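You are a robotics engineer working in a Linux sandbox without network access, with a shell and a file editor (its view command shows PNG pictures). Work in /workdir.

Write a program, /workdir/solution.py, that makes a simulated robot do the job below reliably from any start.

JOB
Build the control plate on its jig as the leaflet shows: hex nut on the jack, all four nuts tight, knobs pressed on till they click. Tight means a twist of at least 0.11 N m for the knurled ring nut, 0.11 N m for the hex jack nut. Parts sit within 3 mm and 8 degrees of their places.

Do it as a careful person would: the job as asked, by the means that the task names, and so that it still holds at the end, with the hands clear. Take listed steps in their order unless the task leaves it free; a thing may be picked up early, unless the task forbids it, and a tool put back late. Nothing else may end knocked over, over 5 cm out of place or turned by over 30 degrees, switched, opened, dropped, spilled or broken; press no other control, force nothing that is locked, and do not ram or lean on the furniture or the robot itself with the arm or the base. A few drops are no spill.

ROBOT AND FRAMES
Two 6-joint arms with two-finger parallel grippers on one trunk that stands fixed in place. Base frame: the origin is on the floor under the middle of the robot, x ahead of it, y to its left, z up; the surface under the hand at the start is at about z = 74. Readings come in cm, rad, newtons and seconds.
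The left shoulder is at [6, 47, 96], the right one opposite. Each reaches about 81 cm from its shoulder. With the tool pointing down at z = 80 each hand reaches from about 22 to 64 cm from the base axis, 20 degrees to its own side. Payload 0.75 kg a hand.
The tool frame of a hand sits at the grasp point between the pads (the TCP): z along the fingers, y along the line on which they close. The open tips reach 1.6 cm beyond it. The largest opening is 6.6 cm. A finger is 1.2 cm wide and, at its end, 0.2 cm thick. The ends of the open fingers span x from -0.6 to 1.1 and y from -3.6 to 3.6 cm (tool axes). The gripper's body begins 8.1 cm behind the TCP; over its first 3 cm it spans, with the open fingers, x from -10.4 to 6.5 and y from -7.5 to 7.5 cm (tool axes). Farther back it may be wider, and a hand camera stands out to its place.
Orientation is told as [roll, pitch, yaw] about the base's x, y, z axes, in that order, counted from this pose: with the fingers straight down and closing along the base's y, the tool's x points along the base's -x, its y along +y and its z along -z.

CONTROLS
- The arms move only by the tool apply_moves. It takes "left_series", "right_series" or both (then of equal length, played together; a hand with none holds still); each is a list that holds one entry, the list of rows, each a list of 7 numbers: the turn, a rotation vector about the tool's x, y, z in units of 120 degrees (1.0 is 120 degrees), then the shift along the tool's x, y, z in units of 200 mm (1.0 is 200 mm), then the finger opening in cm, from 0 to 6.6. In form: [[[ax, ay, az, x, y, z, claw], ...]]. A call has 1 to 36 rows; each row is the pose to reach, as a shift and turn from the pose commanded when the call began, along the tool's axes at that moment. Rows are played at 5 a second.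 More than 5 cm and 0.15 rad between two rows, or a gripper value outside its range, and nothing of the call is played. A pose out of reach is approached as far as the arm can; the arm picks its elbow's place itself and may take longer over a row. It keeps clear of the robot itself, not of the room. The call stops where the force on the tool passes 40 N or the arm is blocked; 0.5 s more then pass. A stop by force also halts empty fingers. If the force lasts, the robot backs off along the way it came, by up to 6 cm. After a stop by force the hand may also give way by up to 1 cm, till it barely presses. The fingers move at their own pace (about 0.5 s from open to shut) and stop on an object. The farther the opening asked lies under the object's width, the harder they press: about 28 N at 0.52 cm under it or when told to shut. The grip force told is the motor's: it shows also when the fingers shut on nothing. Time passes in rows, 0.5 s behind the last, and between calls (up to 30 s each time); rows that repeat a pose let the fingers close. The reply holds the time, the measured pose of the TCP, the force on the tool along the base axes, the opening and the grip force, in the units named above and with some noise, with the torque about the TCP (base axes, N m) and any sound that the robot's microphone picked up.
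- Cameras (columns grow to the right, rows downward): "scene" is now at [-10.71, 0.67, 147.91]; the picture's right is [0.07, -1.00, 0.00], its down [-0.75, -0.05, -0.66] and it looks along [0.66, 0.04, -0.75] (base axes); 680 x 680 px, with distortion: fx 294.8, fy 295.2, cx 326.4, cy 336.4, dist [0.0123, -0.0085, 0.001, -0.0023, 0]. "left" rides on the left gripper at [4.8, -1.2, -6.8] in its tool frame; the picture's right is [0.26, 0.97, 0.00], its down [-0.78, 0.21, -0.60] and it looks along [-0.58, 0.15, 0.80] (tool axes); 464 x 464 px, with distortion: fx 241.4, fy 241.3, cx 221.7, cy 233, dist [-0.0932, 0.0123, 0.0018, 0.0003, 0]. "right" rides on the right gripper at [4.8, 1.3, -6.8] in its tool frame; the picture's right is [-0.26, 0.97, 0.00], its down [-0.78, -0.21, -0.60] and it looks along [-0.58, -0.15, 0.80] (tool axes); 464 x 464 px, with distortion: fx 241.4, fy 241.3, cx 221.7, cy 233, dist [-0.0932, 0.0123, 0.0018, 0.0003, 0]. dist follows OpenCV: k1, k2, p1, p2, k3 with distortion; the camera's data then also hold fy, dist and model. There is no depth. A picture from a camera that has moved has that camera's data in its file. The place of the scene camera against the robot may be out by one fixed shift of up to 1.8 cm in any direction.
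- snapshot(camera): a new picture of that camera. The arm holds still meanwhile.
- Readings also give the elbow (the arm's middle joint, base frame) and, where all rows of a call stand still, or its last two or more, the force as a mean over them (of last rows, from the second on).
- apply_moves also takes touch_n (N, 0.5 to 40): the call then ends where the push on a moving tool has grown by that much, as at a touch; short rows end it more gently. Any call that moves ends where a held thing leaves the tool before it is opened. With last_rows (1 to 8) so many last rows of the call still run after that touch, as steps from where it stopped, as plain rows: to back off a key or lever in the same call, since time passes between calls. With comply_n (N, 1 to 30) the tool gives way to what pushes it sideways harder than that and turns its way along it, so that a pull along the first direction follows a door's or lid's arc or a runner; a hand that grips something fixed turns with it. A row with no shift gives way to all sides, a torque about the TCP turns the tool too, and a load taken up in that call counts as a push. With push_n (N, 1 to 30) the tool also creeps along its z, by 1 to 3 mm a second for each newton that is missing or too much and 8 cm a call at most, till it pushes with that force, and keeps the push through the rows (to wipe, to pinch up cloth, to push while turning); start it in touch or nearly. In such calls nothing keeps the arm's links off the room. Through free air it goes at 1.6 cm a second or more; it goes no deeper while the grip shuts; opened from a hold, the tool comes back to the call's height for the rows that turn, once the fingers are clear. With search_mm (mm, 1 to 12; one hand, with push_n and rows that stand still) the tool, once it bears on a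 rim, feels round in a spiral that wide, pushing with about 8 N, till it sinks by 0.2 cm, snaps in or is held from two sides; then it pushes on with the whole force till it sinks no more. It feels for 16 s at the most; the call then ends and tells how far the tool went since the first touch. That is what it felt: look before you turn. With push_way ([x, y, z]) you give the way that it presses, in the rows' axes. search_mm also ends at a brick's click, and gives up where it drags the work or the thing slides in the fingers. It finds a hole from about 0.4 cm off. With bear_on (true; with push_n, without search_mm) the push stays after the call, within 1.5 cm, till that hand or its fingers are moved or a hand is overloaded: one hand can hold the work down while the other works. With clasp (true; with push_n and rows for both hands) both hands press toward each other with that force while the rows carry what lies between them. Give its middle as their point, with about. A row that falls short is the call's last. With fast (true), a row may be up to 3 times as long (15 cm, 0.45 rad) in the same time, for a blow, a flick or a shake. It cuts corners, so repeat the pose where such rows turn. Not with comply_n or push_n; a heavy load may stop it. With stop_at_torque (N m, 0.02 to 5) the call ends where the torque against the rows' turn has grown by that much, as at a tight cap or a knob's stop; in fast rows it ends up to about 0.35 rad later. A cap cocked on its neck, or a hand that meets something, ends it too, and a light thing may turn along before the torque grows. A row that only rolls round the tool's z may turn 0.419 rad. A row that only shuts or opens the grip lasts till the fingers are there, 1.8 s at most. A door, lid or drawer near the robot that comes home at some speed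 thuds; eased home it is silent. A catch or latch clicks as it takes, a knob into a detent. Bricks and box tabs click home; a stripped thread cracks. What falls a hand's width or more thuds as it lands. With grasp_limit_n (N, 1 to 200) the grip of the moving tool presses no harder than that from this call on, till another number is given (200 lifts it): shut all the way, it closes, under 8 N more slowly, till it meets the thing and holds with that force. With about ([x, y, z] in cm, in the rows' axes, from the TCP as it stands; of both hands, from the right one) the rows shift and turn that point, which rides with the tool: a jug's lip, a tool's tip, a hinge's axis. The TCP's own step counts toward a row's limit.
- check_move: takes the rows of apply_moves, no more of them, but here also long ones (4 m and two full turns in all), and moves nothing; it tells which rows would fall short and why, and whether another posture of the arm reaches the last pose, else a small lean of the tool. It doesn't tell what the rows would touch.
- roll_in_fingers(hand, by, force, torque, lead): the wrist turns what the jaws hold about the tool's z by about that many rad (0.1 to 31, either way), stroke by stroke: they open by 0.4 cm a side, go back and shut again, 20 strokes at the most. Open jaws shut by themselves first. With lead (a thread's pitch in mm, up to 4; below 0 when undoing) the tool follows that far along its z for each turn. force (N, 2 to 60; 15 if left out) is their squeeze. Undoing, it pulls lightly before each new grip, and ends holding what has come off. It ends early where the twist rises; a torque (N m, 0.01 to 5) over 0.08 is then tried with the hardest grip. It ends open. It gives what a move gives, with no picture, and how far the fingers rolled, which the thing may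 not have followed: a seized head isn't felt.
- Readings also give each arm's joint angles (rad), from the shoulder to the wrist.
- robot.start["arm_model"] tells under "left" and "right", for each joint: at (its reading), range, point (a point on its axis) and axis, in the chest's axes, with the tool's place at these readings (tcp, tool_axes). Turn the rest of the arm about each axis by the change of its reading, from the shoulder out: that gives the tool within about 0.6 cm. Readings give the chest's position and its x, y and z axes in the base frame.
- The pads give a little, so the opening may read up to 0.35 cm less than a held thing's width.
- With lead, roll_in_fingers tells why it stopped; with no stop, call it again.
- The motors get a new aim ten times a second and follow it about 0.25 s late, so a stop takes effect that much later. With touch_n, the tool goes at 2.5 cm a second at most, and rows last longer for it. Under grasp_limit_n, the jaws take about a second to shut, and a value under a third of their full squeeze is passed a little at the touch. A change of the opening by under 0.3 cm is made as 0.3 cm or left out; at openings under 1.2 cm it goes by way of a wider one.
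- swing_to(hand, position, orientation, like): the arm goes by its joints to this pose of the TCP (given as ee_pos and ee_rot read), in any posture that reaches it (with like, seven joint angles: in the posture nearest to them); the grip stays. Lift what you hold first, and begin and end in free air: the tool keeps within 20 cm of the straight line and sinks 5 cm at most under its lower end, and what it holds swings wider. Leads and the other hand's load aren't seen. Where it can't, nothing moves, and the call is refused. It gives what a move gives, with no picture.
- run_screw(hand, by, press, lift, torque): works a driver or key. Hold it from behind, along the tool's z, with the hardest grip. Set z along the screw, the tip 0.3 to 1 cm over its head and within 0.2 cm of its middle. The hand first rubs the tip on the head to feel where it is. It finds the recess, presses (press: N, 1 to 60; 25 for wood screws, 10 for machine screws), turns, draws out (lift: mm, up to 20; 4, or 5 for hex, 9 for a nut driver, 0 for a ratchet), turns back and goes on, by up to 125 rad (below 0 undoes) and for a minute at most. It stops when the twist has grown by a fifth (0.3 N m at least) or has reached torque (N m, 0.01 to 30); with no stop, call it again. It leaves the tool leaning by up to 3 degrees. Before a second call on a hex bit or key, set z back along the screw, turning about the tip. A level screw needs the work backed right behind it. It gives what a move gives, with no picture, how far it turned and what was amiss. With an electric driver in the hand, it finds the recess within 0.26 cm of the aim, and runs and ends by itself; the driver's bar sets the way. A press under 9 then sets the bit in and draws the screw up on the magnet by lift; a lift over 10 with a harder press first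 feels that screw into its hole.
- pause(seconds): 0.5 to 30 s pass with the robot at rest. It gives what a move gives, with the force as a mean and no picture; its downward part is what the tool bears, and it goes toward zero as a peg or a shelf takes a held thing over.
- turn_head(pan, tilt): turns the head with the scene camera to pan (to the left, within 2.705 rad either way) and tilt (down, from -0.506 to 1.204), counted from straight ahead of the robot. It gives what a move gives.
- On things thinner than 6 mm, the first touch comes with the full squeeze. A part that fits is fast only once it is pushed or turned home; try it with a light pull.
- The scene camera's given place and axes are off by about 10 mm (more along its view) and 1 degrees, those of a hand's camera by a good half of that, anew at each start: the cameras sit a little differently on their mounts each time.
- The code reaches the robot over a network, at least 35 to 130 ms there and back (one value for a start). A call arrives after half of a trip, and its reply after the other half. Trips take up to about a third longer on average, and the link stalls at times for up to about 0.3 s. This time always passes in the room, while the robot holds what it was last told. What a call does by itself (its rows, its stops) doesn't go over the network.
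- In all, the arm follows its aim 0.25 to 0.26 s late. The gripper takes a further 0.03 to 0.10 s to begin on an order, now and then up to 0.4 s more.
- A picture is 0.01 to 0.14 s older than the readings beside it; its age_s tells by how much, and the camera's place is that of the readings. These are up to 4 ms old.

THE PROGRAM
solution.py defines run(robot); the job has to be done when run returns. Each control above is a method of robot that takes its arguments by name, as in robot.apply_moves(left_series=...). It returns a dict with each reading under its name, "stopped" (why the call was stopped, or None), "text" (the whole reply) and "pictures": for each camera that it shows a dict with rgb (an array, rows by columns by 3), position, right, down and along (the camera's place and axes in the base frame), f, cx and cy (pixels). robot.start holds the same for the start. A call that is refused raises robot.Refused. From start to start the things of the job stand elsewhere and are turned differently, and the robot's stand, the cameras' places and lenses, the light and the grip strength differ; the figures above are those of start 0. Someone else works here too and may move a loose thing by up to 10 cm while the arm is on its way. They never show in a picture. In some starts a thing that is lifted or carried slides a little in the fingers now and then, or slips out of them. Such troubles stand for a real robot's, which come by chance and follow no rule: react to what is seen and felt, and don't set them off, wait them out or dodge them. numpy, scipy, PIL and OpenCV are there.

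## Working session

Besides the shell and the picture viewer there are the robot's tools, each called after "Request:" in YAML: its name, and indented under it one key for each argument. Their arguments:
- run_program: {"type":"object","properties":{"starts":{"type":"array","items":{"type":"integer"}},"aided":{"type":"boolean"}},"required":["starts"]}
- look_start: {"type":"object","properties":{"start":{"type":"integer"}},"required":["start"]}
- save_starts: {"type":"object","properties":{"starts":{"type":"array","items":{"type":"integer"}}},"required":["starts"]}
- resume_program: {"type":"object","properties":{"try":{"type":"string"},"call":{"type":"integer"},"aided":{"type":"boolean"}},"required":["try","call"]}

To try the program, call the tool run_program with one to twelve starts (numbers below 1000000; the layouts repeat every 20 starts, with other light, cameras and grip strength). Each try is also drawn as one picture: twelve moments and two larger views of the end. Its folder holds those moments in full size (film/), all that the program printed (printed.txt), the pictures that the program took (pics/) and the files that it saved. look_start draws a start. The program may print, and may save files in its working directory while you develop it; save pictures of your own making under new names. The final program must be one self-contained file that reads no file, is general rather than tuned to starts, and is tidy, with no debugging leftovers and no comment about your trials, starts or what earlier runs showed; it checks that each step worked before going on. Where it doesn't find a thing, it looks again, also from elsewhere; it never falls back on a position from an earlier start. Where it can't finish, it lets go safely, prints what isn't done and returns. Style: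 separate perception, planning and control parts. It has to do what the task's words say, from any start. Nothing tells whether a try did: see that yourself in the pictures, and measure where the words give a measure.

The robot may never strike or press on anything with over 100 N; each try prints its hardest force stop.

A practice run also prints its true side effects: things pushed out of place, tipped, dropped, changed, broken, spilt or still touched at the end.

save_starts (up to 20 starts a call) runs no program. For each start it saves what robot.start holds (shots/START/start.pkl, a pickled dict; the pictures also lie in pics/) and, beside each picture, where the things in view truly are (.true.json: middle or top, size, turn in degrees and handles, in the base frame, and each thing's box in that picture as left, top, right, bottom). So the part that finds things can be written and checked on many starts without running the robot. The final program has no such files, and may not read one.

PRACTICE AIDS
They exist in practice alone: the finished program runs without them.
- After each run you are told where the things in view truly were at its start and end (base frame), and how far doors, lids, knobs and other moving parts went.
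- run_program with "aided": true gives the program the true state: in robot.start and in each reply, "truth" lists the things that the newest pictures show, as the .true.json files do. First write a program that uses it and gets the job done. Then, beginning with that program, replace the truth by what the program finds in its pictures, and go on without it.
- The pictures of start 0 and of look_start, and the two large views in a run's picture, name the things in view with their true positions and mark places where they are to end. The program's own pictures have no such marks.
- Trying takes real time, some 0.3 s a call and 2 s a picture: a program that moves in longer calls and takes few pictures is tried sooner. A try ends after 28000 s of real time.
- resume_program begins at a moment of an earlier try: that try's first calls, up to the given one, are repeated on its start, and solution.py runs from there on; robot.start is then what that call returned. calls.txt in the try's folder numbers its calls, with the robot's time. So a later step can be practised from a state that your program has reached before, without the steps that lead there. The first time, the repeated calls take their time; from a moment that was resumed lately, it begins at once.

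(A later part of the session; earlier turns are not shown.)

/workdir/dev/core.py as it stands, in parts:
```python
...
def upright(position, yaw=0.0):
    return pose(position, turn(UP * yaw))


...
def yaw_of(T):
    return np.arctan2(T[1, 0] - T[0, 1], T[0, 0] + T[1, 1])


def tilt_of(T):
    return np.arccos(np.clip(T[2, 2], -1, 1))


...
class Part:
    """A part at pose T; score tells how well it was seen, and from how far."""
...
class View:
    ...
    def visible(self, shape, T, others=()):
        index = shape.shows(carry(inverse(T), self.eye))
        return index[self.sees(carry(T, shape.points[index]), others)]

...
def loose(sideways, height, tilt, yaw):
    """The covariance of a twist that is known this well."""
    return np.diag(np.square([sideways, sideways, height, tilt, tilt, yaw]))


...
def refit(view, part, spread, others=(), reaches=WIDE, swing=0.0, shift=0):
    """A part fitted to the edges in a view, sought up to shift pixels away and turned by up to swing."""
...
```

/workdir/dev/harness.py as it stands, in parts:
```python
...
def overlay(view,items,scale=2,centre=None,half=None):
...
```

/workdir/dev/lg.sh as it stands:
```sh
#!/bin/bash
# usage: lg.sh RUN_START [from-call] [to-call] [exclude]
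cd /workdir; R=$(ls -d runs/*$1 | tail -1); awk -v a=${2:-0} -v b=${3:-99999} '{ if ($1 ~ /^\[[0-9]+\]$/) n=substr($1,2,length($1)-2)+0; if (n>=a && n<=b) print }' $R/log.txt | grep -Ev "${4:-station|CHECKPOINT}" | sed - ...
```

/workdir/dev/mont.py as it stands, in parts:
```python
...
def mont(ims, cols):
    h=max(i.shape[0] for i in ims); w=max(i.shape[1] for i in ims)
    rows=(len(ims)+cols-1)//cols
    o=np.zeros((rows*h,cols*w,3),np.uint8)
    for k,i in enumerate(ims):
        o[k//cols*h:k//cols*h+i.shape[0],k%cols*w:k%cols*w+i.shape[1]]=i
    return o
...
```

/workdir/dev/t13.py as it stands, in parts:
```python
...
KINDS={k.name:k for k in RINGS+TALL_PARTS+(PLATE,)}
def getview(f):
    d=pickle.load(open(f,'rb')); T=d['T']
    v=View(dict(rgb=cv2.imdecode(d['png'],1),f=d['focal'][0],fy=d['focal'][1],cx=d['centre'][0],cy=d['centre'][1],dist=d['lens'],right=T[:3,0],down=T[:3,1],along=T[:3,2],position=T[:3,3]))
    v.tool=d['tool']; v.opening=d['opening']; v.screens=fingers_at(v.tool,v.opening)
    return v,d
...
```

```bash
cd /workdir; W=210 bash dev/lg.sh 034_start129 100 262 "station|glide"
```

```text
[100] TROUBLE the fingers did not get down round the pot
[103] TASK fetch pot 2.100 t 147.000 cpu 18 real 145
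[103] plan pot 0.018 left [-12.252 -8.892 0.002] 0.012 False True [0. 2.1 1.8]
[105] found [-12.253 -8.892 0. ] [('pot', [-12.2, -8.9, 0.0], 111, 0, 0.65, 1.18)]
[105] plan pot 0.018 left [-12.205 -8.867 0.001] 0.010 False True [0. 2.1 1.8]
[107] seen pot 0.527 [-0.054 -0.009 0.001 0. -0. -0.001]
[113] grip [0.008 0.049 -0.006] 0.720 32.700 [-12.291 -8.917 1.467]
[114] held pot 0.538 0.538 [0.005 0.048 0.004 0.006 0.007 -0. ]
[117] held pot 0.730 0.737 [0.01 -0.013 0.003 0.001 -0.007 0.011]
[128] sink 5 0.361 [-0.02 -0.032 -0.025] [-10. 10.7 5.1]
[132] sight pot 2.100 seated 0.861 5.721 0.735 [-0.006 2.129 1.836] 0.374 0.192
[132] TASK fetch pot -2.100 t 183.800 cpu 19 real 175
[132] plan pot 0.141 left [3.421 29.766 -0. ] 2.996 False True [0. -2.1 1.8]
[134] found [3.421 29.766 0. ] [('pot', [3.4, 29.8, 0.0], -132, 0, 0.59, 1.15)]
[134] plan pot 0.141 left [3.4 29.793 0.001] 3.007 False True [0. -2.1 1.8]
[136] seen pot 0.662 [0.039 -0.007 0.002 -0. -0. -0.002]
[141] grip [0.058 0.011 -0.001] 0.690 33.300 [3.204 29.89 1.454]
[142] held pot 0.605 0.621 [-0.013 0.001 0.003 -0.006 0.002 0.001]
[145] held pot 0.412 0.450 [0.004 -0.072 -0.014 -0.009 0.001 0.037]
[145] TROUBLE the pot is not to be seen in the fingers
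[147] held pot 0.325 0.369 [0.451 1.061 0.098 0.413 -0.166 -0.012]
[149] held pot 0.354 0.531 [0.19 0.895 0.345 0.497 -0.099 0.092]
[149] TROUBLE in recovery the pot cannot be set down as it is held
[151] held pot 0.530 0.603 [0.472 0.983 -0.073 0.34 -0.175 0.037]
[154] sink 2 0.562 [-0.093 0.174 -0.612] [-1.9 5. 15.6]
[158] put pot 0.122 [-13.912 -7.369 -0. ]
[162] found [-14.338 -5.915 0. ] [('pot', [-14.8, -5.0, 0.0], -142, 0, 0.58, 1.13)]
[162] TASK fetch pot -2.100 t 235.500 cpu 22 real 223
[162] plan pot 0.118 left [-14.761 -5.025 0.001] 3.002 False True [0. -2.1 1.8]
[166] found [-14.761 -5.024 0. ] [('pot', [-14.8, -5.1, -0.0], -142, 0, 0.68, 1.13)]
[166] plan pot 0.117 left [-14.755 -5.057 -0. ] 3.001 False True [0. -2.1 1.8]
[168] seen pot 0.688 [0.022 -0.023 -0.001 -0. 0. 0.003]
[172] grip [-0.01 -0.049 -0.021] 0.720 33.000 [-14.749 -5.126 1.513]
[173] held pot 0.716 0.718 [-0.011 0.011 0.001 -0. 0.001 -0.004]
[176] held pot 0.763 0.768 [-0.026 0.003 0.017 0.001 0.007 0.005]
[185] sink 4 0.241 [0.033 0.032 -0.014] [4.7 -2.9 2.8]
[189] sight pot -2.100 seated 0.985 6.477 0.696 [0.009 -2.124 1.826] 0.647 0.341
[189] TASK fetch jack -6.300 t 274.200 cpu 24 real 256
[189] plan jack 3.652 left [17.031 1.432 -0.001] 30.008 False True [0. -6.3 0.78]
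[191] found [17.031 1.432 0. ] [('jack', [17.0, 1.4, -0.0], 57, 0, 0.71, 1.19)]
[191] plan jack 3.657 left [17.032 1.408 -0.002] 30.028 False True [0. -6.3 0.78]
[193] seen jack 0.682 [0.016 -0.005 -0.002 0. -0. 0.017]
[199] grip [0.106 0.022 0.018] 0.690 32.700 [17.174 1.249 2.582]
[200] held jack 0.706 0.706 [0.043 -0.068 0.035 -0.012 -0.015 -0.008]
[203] held jack 0.692 0.695 [-0.014 -0.008 -0.001 -0.005 0.005 -0.004]
[212] sink 5 0.254 [-0.048 0.026 -0.06 ] [0.8 -0.5 7.1]
[216] sight jack -6.300 seated 0.971 4.866 0.697 [0.074 -6.395 0.798] 1.717 0.355
[216] TASK fetch plate 0 t 306.300 cpu 26 real 286
[216] plan plate 1.162 left [12.003 -0.025 1.725] 20.449 False True [0. 0. 3.4]
[218] plate 0.400 0.931 0.776 [11.974 0.003 1.728] [0.021 -0.319 0.032] 1.700
[218] plate 1.900 0.873 0.776 [11.974 0.003 1.728] [0.028 -0.318 0.037] 1.700
[218] plate 4 0.742 0.776 [11.973 0.002 1.729] [0.051 -0.286 0.044] 1.700
[218] found [12.003 -0.025 0. ] [('plate', [12.0, 0.0, 1.7], 0, 0, 0.78, 0.78)]
[218] plan plate 1.145 left [11.974 0.003 1.728] 19.975 False True [0. 0. 3.4]
[220] seen plate 0.905 [0.049 -0.024 0.009 0.001 0. -0.001]
[227] grip [0.013 -0.048 0.024] 3.510 33.000 [12.013 4.031 1.214]
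[228] held plate 0.898 0.902 [-0.014 -0.007 0.016 0.001 0.015 0.003]
[231] held plate 0.870 0.872 [0. -0.005 0.006 -0.001 0.004 -0.001]
[242] sink 7 0.505 [-0.092 0.124 -0.468] [-4.2 3. 4. ]
[246] sight plate 0 askew 1.000 45.232 0.878 [0.097 -0.046 3.282] 3.828 0.990
[248] sight plate 0 askew 0.985 46.119 0.645 [0.046 0.025 3.15 ] 5.412 1.086
[250] sight plate 0 askew 0.995 40.777 0.560 [0.056 -0.015 3.147] 5.964 0.846
[250] INSPECTED plate 0 askew
[250] sight pot 6.300 askew 0.889 1.080 0.736 [-0.009 6.336 1.801] 5.349 11.635
[250] sight pot 2.100 askew 0.797 1.047 0.680 [0.056 2.023 1.804] 1.924 11.021
[250] sight pot -2.100 seated 0.692 1.553 0.784 [0.044 -2.164 1.85 ] 0.951 0.489
[250] DOUBT pot 6.300
[252] sight pot 6.300 askew 0.790 2.426 0.437 [0.174 6.368 1.814] 1.809 7.327
[254] sight pot 6.300 askew 0.993 2.501 0.724 [0.1 6.292 1.982] 2.172 12.340
[254] INSPECTED pot 6.300 askew
[254] DOUBT pot 2.100
[256] sight pot 2.100 askew 0.848 2.190 0.409 [0.132 2.131 1.783] 2.323 8.906
[258] sight pot 2.100 askew 0.972 2.390 0.717 [0.051 2.063 1.97 ] 2.106 11.685
[258] INSPECTED pot 2.100 askew
[258] TASK take_off plate 0 t 362.200 cpu 31 real 348
[260] seen plate 0.869 [0.042 0.04 0.057 -0.001 -0.012 -0.003]
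```

```bash
cd /workdir; cat dev/mont.py; ls runs/034_start129/o0{09,10,13,14,15,18,21,22,23,24,25}*.jpg | xargs -n1 basename | tr '\n' ' '
```

```text
import sys, cv2, numpy as np
def mont(ims, cols):
    h=max(i.shape[0] for i in ims); w=max(i.shape[1] for i in ims)
    rows=(len(ims)+cols-1)//cols
    o=np.zeros((rows*h,cols*w,3),np.uint8)
    for k,i in enumerate(ims):
        o[k//cols*h:k//cols*h+i.shape[0],k%cols*w:k%cols*w+i.shape[1]]=i
    return o
if __name__=='__main__':
    out=sys.argv[1]; cols=int(sys.argv[2]); sc=float(sys.argv[3])
    ims=[]
    for f in sys.argv[4:]:
        i=cv2.imread(f); i=cv2.resize(i,None,fx=sc,fy=sc,interpolation=cv2.INTER_CUBIC if sc>1 else cv2.INTER_AREA)
        cv2.putText(i,f.split('/')[-1][:-4],(4,14),0,0.5,(0,255,255),1)
        ims.append(i)
    cv2.imwrite(out,mont(ims,cols))
o0091_seen.jpg o0105_found.jpg o0107_seen.jpg o0132_sight.jpg o0134_found.jpg o0136_seen.jpg o0142_held.jpg o0145_held.jpg o0147_held.jpg o0149_held.jpg o0151_held.jpg o0158_put.jpg o0189_sight.jpg o0216_sight.jpg o0218_found.jpg o0220_seen.jpg o0228_held.jpg o0231_held.jpg o0246_sight.jpg o0248_sight.jpg o0250_sight.jpg o0252_sight.jpg o0254_sight.jpg o0256_sight.jpg o0258_sight.jpg 
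```

```bash
cd /workdir; R=runs/034_start129; python dev/mont.py /tmp/m.png 4 0.9 $R/o0091_seen.jpg $R/o0142_held.jpg $R/o0145_held.jpg $R/o0147_held.jpg $R/o0149_held.jpg $R/o0189_sight.jpg $R/o0216_sight.jpg $R/o0231_held.jpg $R/o0246_sight.jpg $R/o0250_sight.jpg $R/o0254_sight.jpg $R/o0258_sight.jpg; W=210 bash dev/lg.sh 034_start129 86 100 "station"; cat dev/tr.py; python dev/tr.py 034_start129 229 246
```

```text
[87] sight pot 6.300 seated 0.971 6.173 0.737 [0.046 6.256 1.816] 1.187 0.228
[87] TASK fetch pot 2.100 t 125.400 cpu 17 real 129
[87] plan pot 0.016 left [-12.25 -8.857 0. ] 0.012 False True [0. 2.1 1.8]
[89] found [-12.25 -8.857 0. ] [('pot', [-12.2, -8.9, 0.0], 111, 0, 0.67, 1.26)]
[89] plan pot 0.017 left [-12.221 -8.877 0.001] 0.011 False True [0. 2.1 1.8]
[91] seen pot 0.553 [-0.031 -0.015 0.002 -0. -0. 0.002]
[100] glide 8 [-0.061 0.187 -0.592]
[100] TROUBLE the fingers did not get down round the pot
import sys,pickle,glob,numpy as np
np.set_printoptions(precision=0,suppress=True,linewidth=220)
R=sorted(glob.glob(f'/workdir/runs/*{sys.argv[1]}'))[-1]; a,b=int(sys.argv[2]),int(sys.argv[3])
f=open(R+'/trace.pkl','rb'); last=None
def I(v): return '['+' '.join(f'{x:4.0f}' for x in v)+']'
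while True:
    try: d=pickle.load(f)
    except EOFError: break
    if a<=d['n']<=b and last is not None and last['side']==d['side']:
        print(d['n'],'/'.join(d['who'][1:3])[:18].ljust(18),'tip',' '.join(f'{x:6.2f}' for x in d['tip']),'do',I((d['order']-last['order'])[:5]*1e3),'dq',I((d['q']-last['q'])[:5]*1e3),'lag',I((d['q']-d['order'])[:5]*1e3),'u',I(d['used'][:3]*10),'F',I(d['force']),f"{d['opening']:.2f}",'STOP' if d['stopped'] else '')
    if d['n']==b: print('lagmodel',d['lag']*1e3,'q',np.round(d['q']*1000))
    last=d
229 follow/move        tip  11.95   4.12   3.19 do [   0  -78  -18    8   51] dq [   0  -31   -6    8   42] lag [   1   63    9    3   -3] u [   1    0    0] F [  -1    2   -6] 3.51 
230 follow/move        tip   0.09   3.99   5.47 do [-127 -392  815  -59 -402] dq [-126 -451  812  -62 -403] lag [   2    4    6   -0   -4] u [   0   10   10] F [   3   -2    3] 3.51 
232 follow/move        tip  -0.05   4.18   4.96 do [  -1    5   -7    6    0] dq [  -2    8   -0   11    2] lag [   2    7   13    5   -2] u [   0   10    0] F [  -9    7    1] 3.51 
233 nudge/glide        tip  -0.09   4.04   4.76 do [  -0    4   -0   -7   -9] dq [  -2    7   -5   -3    0] lag [   1   10    8    8    7] u [   0   10    0] F [  -6    5    2] 3.51 
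234 nudge/glide        tip  -0.08   3.98   4.78 do [   0    0   -0    5   -4] dq [  -0   -0    1   -3   -3] lag [   1    9    9    0    8] u [   1   10    0] F [  -6    4    3] 3.51 
235 nudge/glide        tip   0.08   4.08   4.73 do [   0    0    0    7   -3] dq [   0    1   -2   10   -3] lag [   1   10    8    3    8] u [   1   10    0] F [  -6    4    2] 3.51 
236 nudge/sink         tip   0.08   3.99   4.43 do [  -0    8   -0   -5   -4] dq [  -0    7    0   -8   -8] lag [   1    8    8    0    4] u [   1   10    0] F [  -6    4    2] 3.51 
237 nudge/sink         tip   0.08   3.98   4.40 do [   0    4    0    1    5] dq [  -0    1   -0   -0   -1] lag [   1    5    8   -1   -2] u [   1   10    0] F [  -4    2    2] 3.51 
238 nudge/sink         tip   0.02   4.21   3.92 do [   0    4    0    2    2] dq [   0    8   -1   10    3] lag [   1    9    7    6   -0] u [   1   10    0] F [  -7    4    1] 3.51 
239 nudge/sink         tip  -0.02   4.11   3.75 do [  -1    7   -0  -12  -10] dq [   0    5   -2   -8   -1] lag [   2    8    5    9    9] u [   0   10    0] F [  -4    4    2] 3.51 
240 nudge/sink         tip  -0.02   4.08   3.45 do [  -0    5   -0   -4   -5] dq [  -1    6   -1   -1   -5] lag [   1    9    4   13    8] u [   0   10    0] F [  -6    4    3] 3.51 
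241 nudge/sink         tip  -0.02   3.95   3.40 do [  -0    5   -0   -2   -4] dq [   0    2    1  -10   -5] lag [   2    6    5    5    7] u [   0   10    0] F [  -3    4    3] 3.51 
242 nudge/sink         tip   0.06   3.94   3.33 do [   0    4    0    6   -0] dq [   0    2   -1    1   -3] lag [   1    4    4    0    4] u [   1   10    0] F [  -4    3    4] 3.51 
243 relax/let_go       tip   0.05   3.96   3.35 do [   2  -29   -3   -3    4] dq [   1    0   -2   -1    4] lag [   1   34    5    2    4] u [   5    4    0] F [  -3    2   -3] 3.51 
244 grip/let_go        tip   0.10   3.92   3.37 do [   0    0    0    0    0] dq [  -0   -1    1   -1   -5] lag [   0   33    6    1   -0] u [   5    5    5] F [   4   -1   -1] 4.71 
245 follow/move        tip   0.20   3.78   6.60 do [   0  -75  -14   18   55] dq [   0  -60  -10   18   56] lag [   0   49   10    1   -0] u [   5    0    0] F [  -1    1   -6] 4.71 
```

View /tmp/m.png

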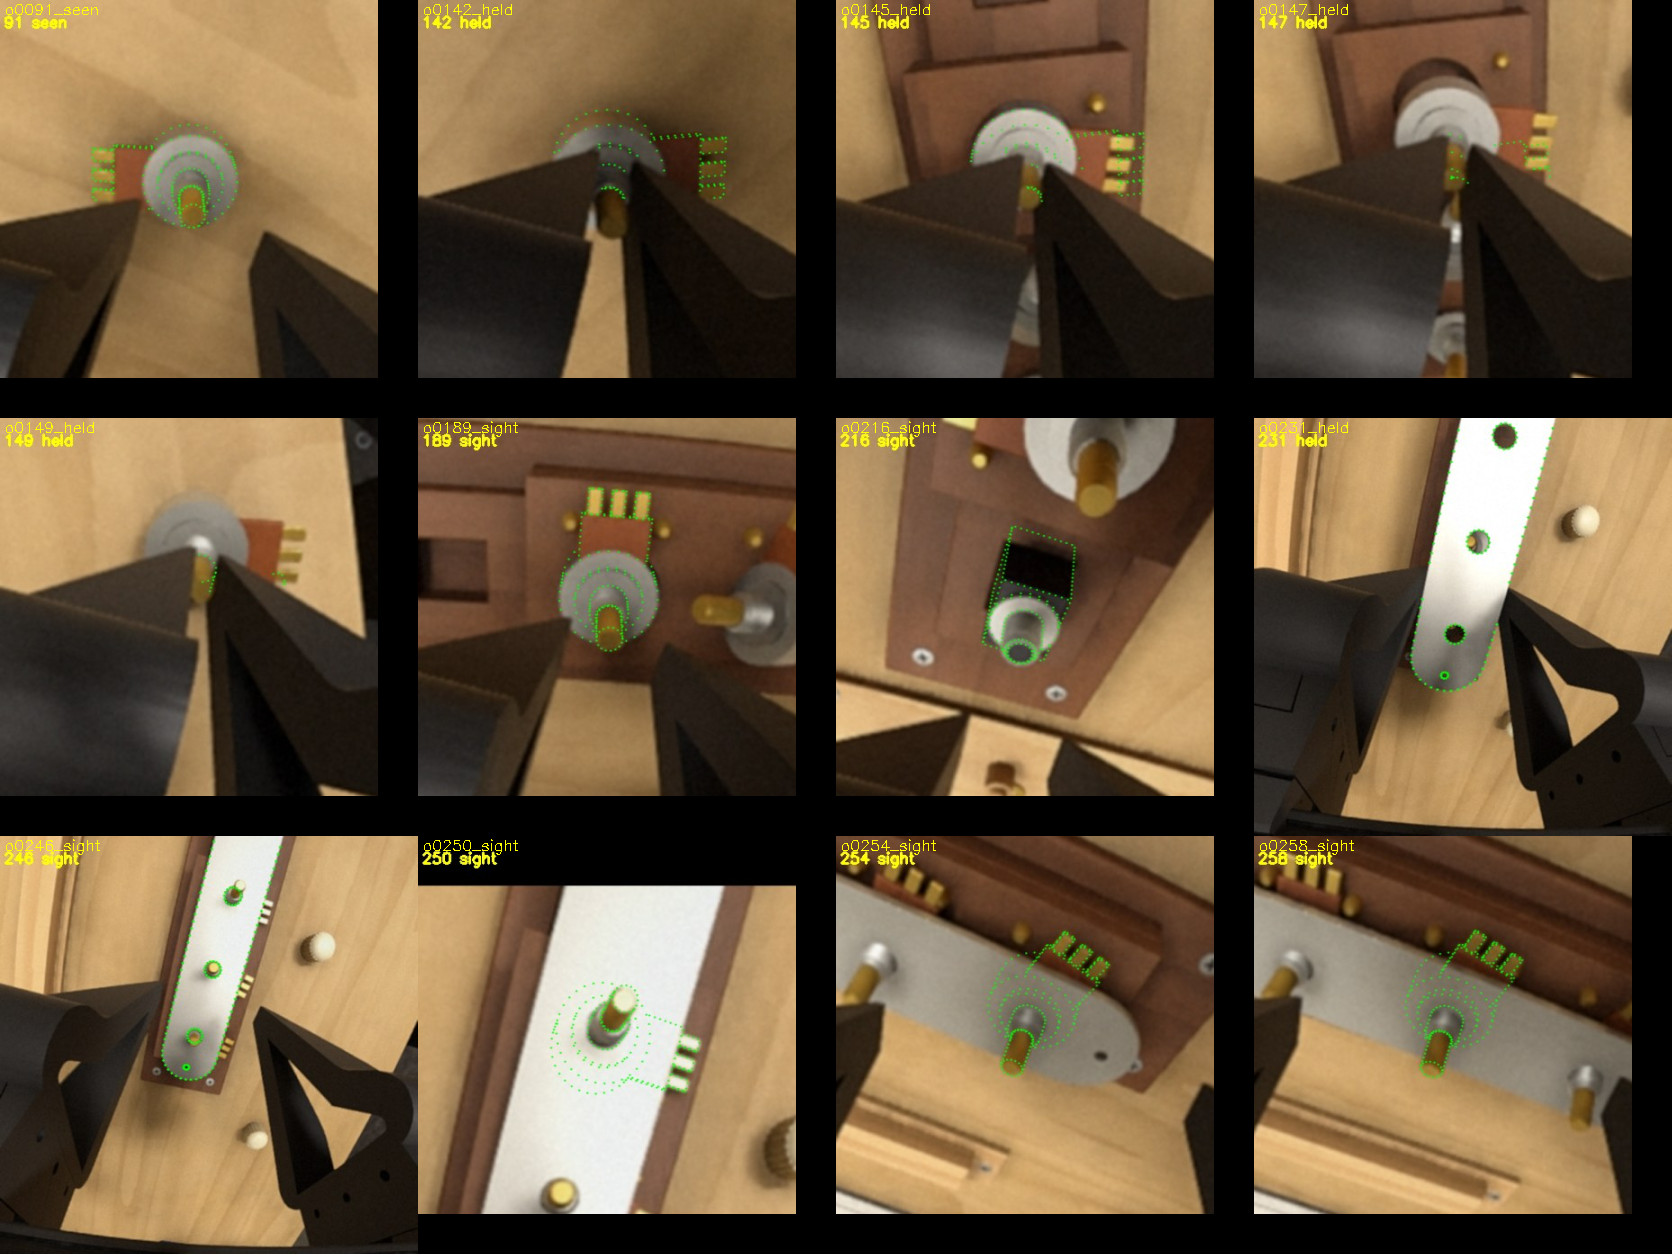

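```bash
cd /workdir/dev; cat vw.py; cat > t26.py <<'EOF'
from t13 import *
ims=[]
for f in sorted(glob.glob('/workdir/runs/034_start129/v0*.pkl')):
    n=int(f.split('/')[-1][1:5])
    if not 130<n<250: continue
    v,d=getview(f); out=''
    for y in POST_Y[:3]:
        P=Part(POT,upright((0,y,POT_FLOOR)))
        others=FIXTURES+[(KINDS[k].shape,T) for k,T in d['parts'] if k=='plate' ]
        idx=v.visible(POT.shape,P.T,others)
        if len(idx)<40 or norm(v.eye-P.middle)>24: out+=' |  -  '; continue
        s=refit(v,P,loose(.06,.08,.03,.12),others,swing=.3)
        out+=f' | {s.score:.2f} yaw {np.degrees(yaw_of(s.T)):5.1f} z {s.T[2,3]:.2f} tilt {np.degrees(tilt_of(s.T)):.1f}'
    print(f[-16:],out)
    if n in(189,203,216,218,220,228,231,246): ims.append(overlay(v,[(POT.shape,upright((0,y,POT_FLOOR)),(0,255,0)) for y in ()],1))
import mont
cv2.imwrite('/tmp/m.png',mont.mont(ims,4))
EOF
python t26.py
```

```text
import sys,pickle,glob,cv2,numpy as np
sys.path.insert(0,'/workdir/dev')
from mont import mont
# usage: vw.py run cols scale calls...
R=sorted(glob.glob(f'/workdir/runs/*{sys.argv[1]}'))[-1]; ims=[]
fs=sorted(glob.glob(R+'/v[0-9]*.pkl')); ns=[int(f.split('/')[-1][1:5]) for f in fs]
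for c in sys.argv[4:]:
    f=fs[int(np.argmin([abs(n-int(c)) for n in ns]))]; d=pickle.load(open(f,'rb'))
    i=cv2.imdecode(d['png'],1)[...,::-1].copy(); s=float(sys.argv[3]); i=cv2.resize(i,None,fx=s,fy=s,interpolation=cv2.INTER_AREA if s<1 else cv2.INTER_CUBIC)
    cv2.putText(i,f.split('/')[-1][1:-4],(4,14),0,.5,(0,255,255),1); ims.append(i)
cv2.imwrite('/tmp/m.png',mont(ims,int(sys.argv[2])))
/v0132_sight.pkl  | 0.75 yaw  -0.0 z 1.85 tilt 0.9 | 0.73 yaw  -0.2 z 1.84 tilt 0.4 | 0.32 yaw  17.2 z 1.69 tilt 2.7
/v0134_found.pkl  |  -   |  -   |  -  
9/v0136_seen.pkl  |  -   |  -   |  -  
9/v0142_held.pkl  |  -   |  -   |  -  
9/v0145_held.pkl  |  -   |  -   | 0.74 yaw  -9.1 z 1.94 tilt 1.8
9/v0147_held.pkl  |  -   |  -   | 0.27 yaw  -1.0 z 1.83 tilt 2.3
9/v0149_held.pkl  |  -   |  -   |  -  
9/v0151_held.pkl  |  -   |  -   |  -  
29/v0158_put.pkl  |  -   | 0.38 yaw  -5.5 z 1.79 tilt 1.2 |  -  
/v0162_found.pkl  |  -   |  -   | 0.28 yaw  -4.7 z 1.61 tilt 1.6
/v0166_found.pkl  |  -   | 0.29 yaw  -8.1 z 1.76 tilt 0.2 |  -  
9/v0168_seen.pkl  |  -   |  -   |  -  
9/v0173_held.pkl  |  -   |  -   |  -  
9/v0176_held.pkl  | 0.69 yaw -16.0 z 1.92 tilt 6.1 | 0.29 yaw -10.9 z 1.70 tilt 2.8 | 0.24 yaw  -1.2 z 1.73 tilt 1.7
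/v0189_sight.pkl  | 0.70 yaw -16.0 z 1.93 tilt 5.8 | 0.32 yaw -11.0 z 1.70 tilt 1.0 | 0.70 yaw  -0.3 z 1.82 tilt 0.6
/v0191_found.pkl  |  -   |  -   |  -  
9/v0193_seen.pkl  |  -   |  -   |  -  
9/v0200_held.pkl  |  -   |  -   |  -  
9/v0203_held.pkl  |  -   |  -   | 0.67 yaw  -0.4 z 1.77 tilt 1.3
/v0216_sight.pkl  |  -   |  -   | 0.68 yaw  -0.4 z 1.82 tilt 1.3
/v0218_found.pkl  |  -   |  -   |  -  
9/v0220_seen.pkl  |  -   | 0.23 yaw   0.3 z 1.63 tilt 1.2 |  -  
9/v0228_held.pkl  |  -   |  -   |  -  
9/v0231_held.pkl  |  -   |  -   |  -  
/v0246_sight.pkl  | 0.72 yaw -11.7 z 1.80 tilt 5.0 | 0.67 yaw -11.0 z 1.80 tilt 1.7 | 0.79 yaw  -0.5 z 1.85 tilt 0.9
/v0248_sight.pkl  | 0.69 yaw -11.5 z 1.98 tilt 2.4 | 0.74 yaw -10.4 z 1.95 tilt 1.9 | 0.75 yaw  -0.2 z 1.84 tilt 0.3
```

View /tmp/m.png

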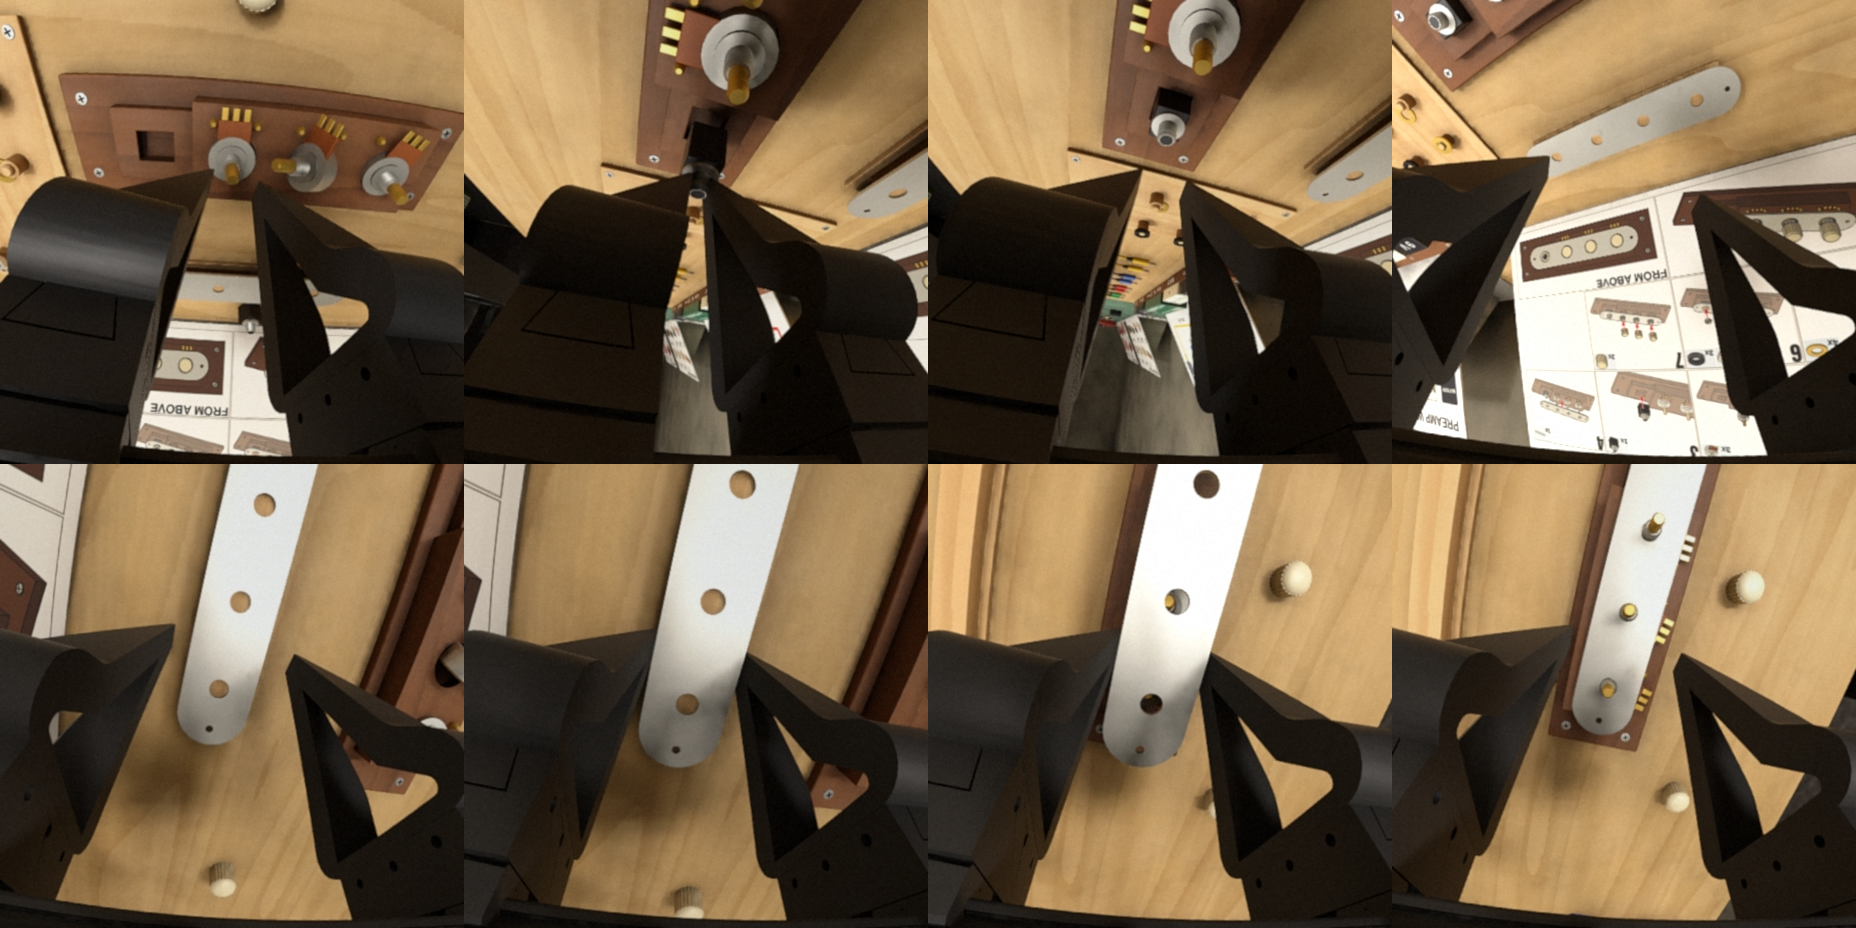

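```bash
cd /workdir; python dev/tr.py 034_start129 136 160 | cut -c1-200; python dev/tr.py 034_start129 91 101 | cut -c1-200; python dev/vw.py 034_start129 4 1 142 145 147 151
```

```text
137 follow/move        tip   3.30  29.92   2.17 do [   6   49   12   -1  -50] dq [   0   52    1    0  -43] lag [  -4    5    1    4    6] u [  10   10   10] F [  -1   -1    4] 2.46 
138 nudge/glide        tip   3.51  29.90   1.82 do [  -0    8   -0   -1  -13] dq [   2    7    1   -3  -18] lag [  -2    4    2    2    1] u [  10   10   10] F [   0   -0    3] 2.46 
139 nudge/glide        tip   3.45  29.80   1.68 do [  -0    3    0   -4    4] dq [   1    2    1   -9   -4] lag [  -1    3    3   -3   -7] u [  10   10   10] F [   0   -0    3] 2.46 
140 nudge/glide        tip   3.35  29.84   1.51 do [   0    3    0    2    0] dq [   0    3    1   -0   -0] lag [  -1    4    5   -5   -7] u [  10   10   10] F [  -1    1    3] 2.46 
141 grip/pick          tip   3.20  29.89   1.45 do [   0    0    0    0    0] dq [   0    2   -1   -1    7] lag [  -0    5    4   -6   -0] u [  10   10   10] F [  -5    1    4] 0.69 
143 follow/move        tip   3.31  29.89   4.11 do [   0  -98  -11   -9   59] dq [   0  -54   -9    1   62] lag [  -0   49    6    4    2] u [  10    0    0] F [  -2    0   -6] 0.48 
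144 follow/move        tip  -0.07  -2.34   4.83 do [-537  481 -872  -70  363] dq [-534  436 -879  -76  367] lag [   2    4   -1   -1    6] u [   0   10   10] F [  -1    1    5] 0.48 
146 follow/move        tip  -0.26  -2.18   6.85 do [   0  -75  -38    0   63] dq [  -0  -25  -20    0   54] lag [   2   54   17   -1   -3] u [   0    0    0] F [  -1    0   -5] 0.48 
148 follow/move        tip -15.23  -5.20   3.00 do [-110 -251  862 -627 -699] dq [-111 -304  840 -624 -685] lag [   1    1   -5    1   11] u [   0   10   10] F [   0    1    6] 0.48 
150 follow/move        tip -15.14  -5.23   5.64 do [   0 -104  -19   41   56] dq [   0  -56   -2   41   41] lag [   2   49   12    1   -4] u [   0    0    0] F [  -1    2   -6] 0.48 
152 follow/move        tip -14.91  -4.74   2.66 do [-155  250 -347  625  330] dq [-156  190 -362  623  344] lag [   1  -11   -3   -0    9] u [   0   10   10] F [  -1    2   16] 0.48 
153 nudge/sink         tip -14.81  -4.91   2.58 do [  -0    8   -0   -0   -7] dq [   0   -0    3   -0  -14] lag [   1  -19    0   -0    2] u [   0   10   10] F [   1   -2   17] 0.48 
154 nudge/sink         tip -14.81  -4.92   2.57 do [  -0    5    0   -1   10] dq [  -0    2   -3    0    3] lag [   1  -22   -3    1   -5] u [   0   10   10] F [  -2    5   16] 0.48 
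155 relax/let_go       tip -14.80  -4.91   2.59 do [   2  -46   -8    0   -7] dq [   1   -0   -0   -1    0] lag [  -0   24    5   -0    3] u [   6    0    1] F [   2   -5    1] 0.48 
156 grip/let_go        tip -14.76  -4.93   2.58 do [   0    0    0    0    0] dq [  -0   -0    0    2   -2] lag [  -1   24    5    2    1] u [   5    5    5] F [   3   -6    0] 1.68 
157 follow/move        tip -14.80  -4.82   5.10 do [   0  -71  -17    0   58] dq [   0  -45   -6    1   53] lag [  -0   49   16    3   -4] u [   5    0    0] F [  -1    2   -5] 1.68 
159 follow/move        tip -17.91  30.40  22.52 do [ 601 -1114  993    8  162] dq [ 597 -1141  977    2  161] lag [  -4   21    1   -3   -5] u [  10    0   10] F [   6   -4    0] 6.54 
160 park/choose        tip -17.92  30.42  22.51 do [   0    0    0    0    0] dq [   1   -1    1   -0   -0] lag [  -3   21    1   -3   -6] u [  10    0   10] F [   6   -5    0] 6.54 
lagmodel [[-4. -3. -1. -1. -3. -2.]
 [ 2. 45. 13.  2.  7.  1.]] q [ -491. -1752.  2023.   -30.  1249.    21.]
92 follow/move        tip -12.32  -8.77   2.06 do [   0   32   10   -5  -44] dq [  -0   34    9   -0  -39] lag [  -2   10   -0    2    7] u [  10   10   10] F [  -2    2    2] 2.52 
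93 nudge/glide        tip -12.29  -8.86   1.74 do [   0    5   -0    0  -11] dq [   1    5    1   -3  -11] lag [  -2   10    1   -0    8] u [  10   10   10] F [  -3    7    3] 2.52 
94 nudge/glide        tip -12.27  -8.78   1.43 do [   0    4   -0    4   -6] dq [   0    6   -1    2   -1] lag [  -2   12    1   -2   12] u [  10   10   10] F [  -5    8    3] 2.52 
95 nudge/glide        tip -12.13  -9.08   1.36 do [  -0    0   -0   -5   -5] dq [   0    3   -3   -1  -14] lag [  -1   14   -2    2    3] u [  10   10   10] F [   4   -6    1] 2.52 
96 nudge/glide        tip -12.35  -8.68   1.16 do [  -0    0    0   -1   14] dq [   0    1    5   -2   13] lag [  -1   15    3    1    2] u [  10   10   10] F [  -3    7    1] 2.52 
97 follow/move        tip -12.30  -8.78   1.75 do [  -4   -7    1    6    3] dq [  -0  -11    1    0    4] lag [   3   12    2   -5    3] u [   0   10   10] F [   2   -4    2] 2.52 
98 nudge/glide        tip -12.33  -8.80   1.62 do [  -0    4   -0   -4   -9] dq [  -1    2    0   -0   -2] lag [   3   10    2   -1   10] u [   0   10   10] F [  -5    9    2] 2.52 
99 nudge/glide        tip -12.22  -9.01   1.32 do [   0    2   -0    5   -7] dq [   0    3    4   -1  -19] lag [   3   12    6   -6   -2] u [   0   10   10] F [   4   -6    1] 2.52 
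100 follow/move        tip -12.19  -9.08   2.07 do [   0   -7  -13    0   16] dq [  -3   -8   -9    7   18] lag [   0   11   10    1   -1] u [   0   10    0] F [  -8   14    3] 2.52 
101 relax/let_go       tip -12.18  -9.08   2.17 do [  -0  -17    4    1   -1] dq [   0   -0   -3    0    4] lag [   1   28    3    0    4] u [   0    4    4] F [   1   -1    0] 2.52 
lagmodel [[-2. 11.  0. -2. -2. -2.]
 [ 3. 45. 12.  2.  2.  3.]] q [-1077.  -361.   658.   -29.  1241. -1282.]
```

View /tmp/m.png

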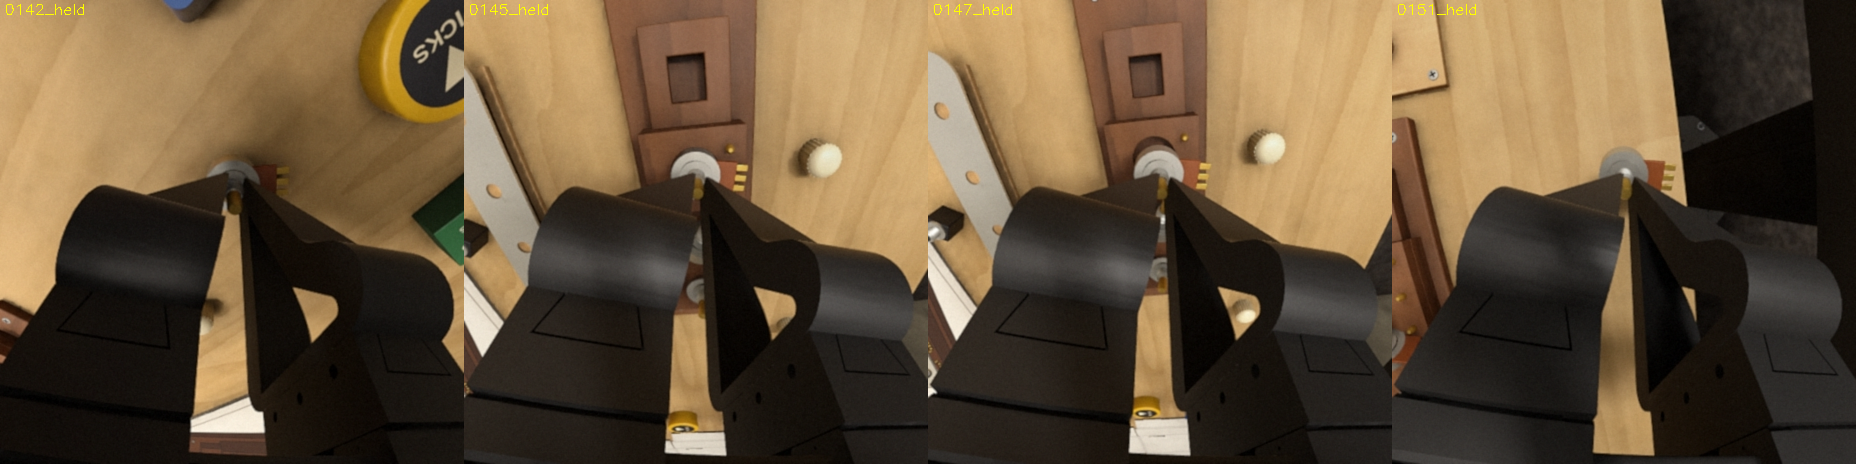

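```bash
cd /workdir; for s in 126 127 130 131 142; do grep -B4 -A6 "TROUBLE the arm was stopped" runs/034_start$s/log.txt | grep -Ev "station|glide" | sed -e 's/  */ /g' -e 's/\[ /[/g' -e 's/\["[a-z]* joints allow.*stopped in/.../' | cut -c1-170; echo; done | head -90; python dev/vw.py 034_start132 4 1 366 440 454 456 458 460 462 464
```

```text
[75] grip [-0.07 0.071 0.016] 0.720 32.900 [-3.568 25.413 1.459]
[76] held pot 0.665 0.670 [0.038 0.008 0.012 0.004 -0.011 -0.005]
[78] TEXT left stopped in row 9 (left hand): the held thing left the tool; the commanded pose is now the measured one ... row 9 (left hand): the held thing left the tool;
[78] TROUBLE the arm was stopped
[84] found [-0.531 9.051 0. ] [('pot', [1.3, 14.9, 0.0], -24, 0, 0.57, 1.12)]
[84] TASK fetch pot 6.300 t 128.300 cpu 19 real 139
[84] plan pot 0.000 left [1.304 14.938 0.001] 0.014 False True [0. 6.3 1.8]
[86] found [1.304 14.938 0. ] [('pot', [1.3, 14.9, 0.0], -24, 0, 0.61, 1.16)]

[309] grip [-0.014 0.052 0.06 ] 1.660 30.800 [6.535 -17.621 0.711]
[310] held washer 0.763 0.773 [0.011 0.049 0.026 0.013 0.002 -0.003]
[311] TEXT right stopped in row 4 (right hand): the held thing left the tool; the commanded pose is now the measured one ... row 4 (right hand): the held thing left the t
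[311] TROUBLE the arm was stopped
[317] found [6.447 -17.662 0. ] [('washer', [6.3, -17.8, 0.5], 0, 0, 0.55, 0.99), ('washer', [10.7, -17.8, 0.5], 0, 0, 0.61, 1.0)]
[317] TASK fetch washer 2.100 t 431.100 cpu 38 real 427
[317] plan washer 0.994 right [6.337 -17.828 0.481] 16.001 True True [0. 2.1 3.65]
[319] found [6.337 -17.828 0. ] [('ring nut', [1.8, -21.5, 1.6], 0, 0, 0.78, 1.26), ('ring nut', [6.2, -21.5, 1.6], 1, 0, 0.64, 0.98), ('hex nut', [10.6, -21.5, 1.6], 0, 
--
[327] grip [-0.033 -0.033 0.065] 1.620 31.300 [6.526 -17.598 0.708]
[328] held washer 0.761 0.770 [0.008 0.028 0.019 0.015 0. -0.002]
[329] TEXT right stopped in row 4 (right hand): the held thing left the tool; the commanded pose is now the measured one ... row 4 (right hand): the held thing left the t
[329] TROUBLE the arm was stopped
[335] found [6.484 -17.753 0. ] [('washer', [6.4, -17.8, 0.5], 0, 0, 0.53, 0.97), ('washer', [10.7, -17.8, 0.5], 0, 0, 0.62, 1.06)]
[335] TASK fetch washer 2.100 t 451.800 cpu 40 real 443
[335] plan washer 0.994 right [6.398 -17.845 0.481] 16.001 True True [0. 2.1 3.65]
[337] found [6.398 -17.845 0. ] [('ring nut', [1.8, -21.5, 1.6], 0, 0, 0.76, 1.24), ('ring nut', [6.2, -21.5, 1.6], 0, 0, 0.65, 0.98), ('hex nut', [10.6, -21.5, 1.6], 0, 
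--
[1166] held knob 0.588 0.595 [-0.008 -0.005 0.003 -0.004 -0.002 -0.003]
[1168] held knob 0.421 0.553 [-0.055 0.046 0.322 0.019 0.011 0.025]
[1173] TEXT left stopped in row 4 (left hand): the force on the tool passed its limit at 40 N (the readings are from after the stop); the commanded pose is now the measur
[1173] TROUBLE the arm was stopped
[1175] held knob 0.307 0.476 [0.632 -0.447 -0.287 -0.201 -0.362 0.013]
[1179] held knob 0.309 0.387 [0.052 -0.045 0.158 -0.006 -0.038 0.026]
[1191] sink 6 0.497 [0.079 -0.164 -0.098] [-5.8 14.5 9.3]

[186] grip [0.05 0.077 -0.061] 3.510 27.100 [11.941 1.814 1.228]
[187] held plate 0.779 0.780 [-0.056 0.001 -0.029 0.002 -0.006 0.003]
[189] TEXT left stopped in row 4 (left hand): the held thing left the tool; the commanded pose is now the measured one ... row 4 (left hand): the held thing left the tool
[189] TROUBLE the arm was stopped
[195] plate 0.400 0.907 0.790 [11.976 0.253 1.723] [-0.061 0.064 -0.771] 1.700
[195] plate 1.900 0.910 0.790 [11.976 0.253 1.723] [-0.065 0.067 -0.775] 1.700
[195] plate 4 0.801 0.789 [11.976 0.254 1.724] [-0.11 0.044 -0.788] 1.700
[195] found [12.009 1.888 0. ] [('plate', [12.0, 0.3, 1.7], -1, 0, 0.79, 0.79)]
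[195] TASK fetch plate 0 t 283.400 cpu 27 real 277

[311] grip [-0.016 0.005 0.049] 1.670 29.000 [10.206 -17.308 0.536]
[312] held washer 0.592 0.613 [-0.003 -0.012 0.022 0.014 -0.007 -0. ]
[313] TEXT right stopped in row 4 (right hand): the held thing left the tool; the commanded pose is now the measured one ... row 4 (right hand): the held thing left the t
[313] TROUBLE the arm was stopped
[319] found [10.265 -17.279 0. ] [('washer', [10.2, -17.4, 0.5], 0, 0, 0.79, 1.17)]
[319] TASK fetch washer -6.300 t 446.900 cpu 35 real 456
[319] plan washer 0.174 right [10.233 -17.359 0.481] 2.999 True True [0. -6.3 3.55]
[321] found [10.233 -17.359 0. ] [('ring nut', [6.2, -21.5, 1.6], 0, 0, 0.69, 1.03), ('hex nut', [10.6, -21.5, 1.6], 0, 0, 0.78, 1.19), ('washer', [10.2, -17.4, 0.5], 0, 

[323] grip [-0.088 -0.018 0.058] 1.650 31.300 [10.115 -17.356 0.631]
[324] held washer 0.722 0.727 [0.092 0.162 0.065 0.002 -0. -0.001]
[325] TEXT right stopped in row 4 (right hand): the held thing left the tool; the commanded pose is now the measured one ... row 4 (right hand): the held thing left the t
[325] TROUBLE the arm was stopped
[331] found [10.214 -17.303 0. ] [('washer', [10.0, -17.4, 0.5], 0, 0, 0.59, 0.98), ('washer', [6.3, -17.6, 0.5], 0, 0, 0.85, 1.25)]
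[331] TASK fetch washer 2.100 t 463.700 cpu 35 real 432
[331] plan washer 0.629 right [9.994 -17.407 0.48 ] 12.001 True True [0. 2.1 3.65]
[333] found [9.994 -17.407 0. ] [('ring nut', [6.2, -21.5, 1.6], 0, 0, 0.75, 1.13), ('hex nut', [10.6, -21.5, 1.6], 59, 0, 0.73, 1.16), ('washer', [10.0, -17.4, 0.5], 0, 
```

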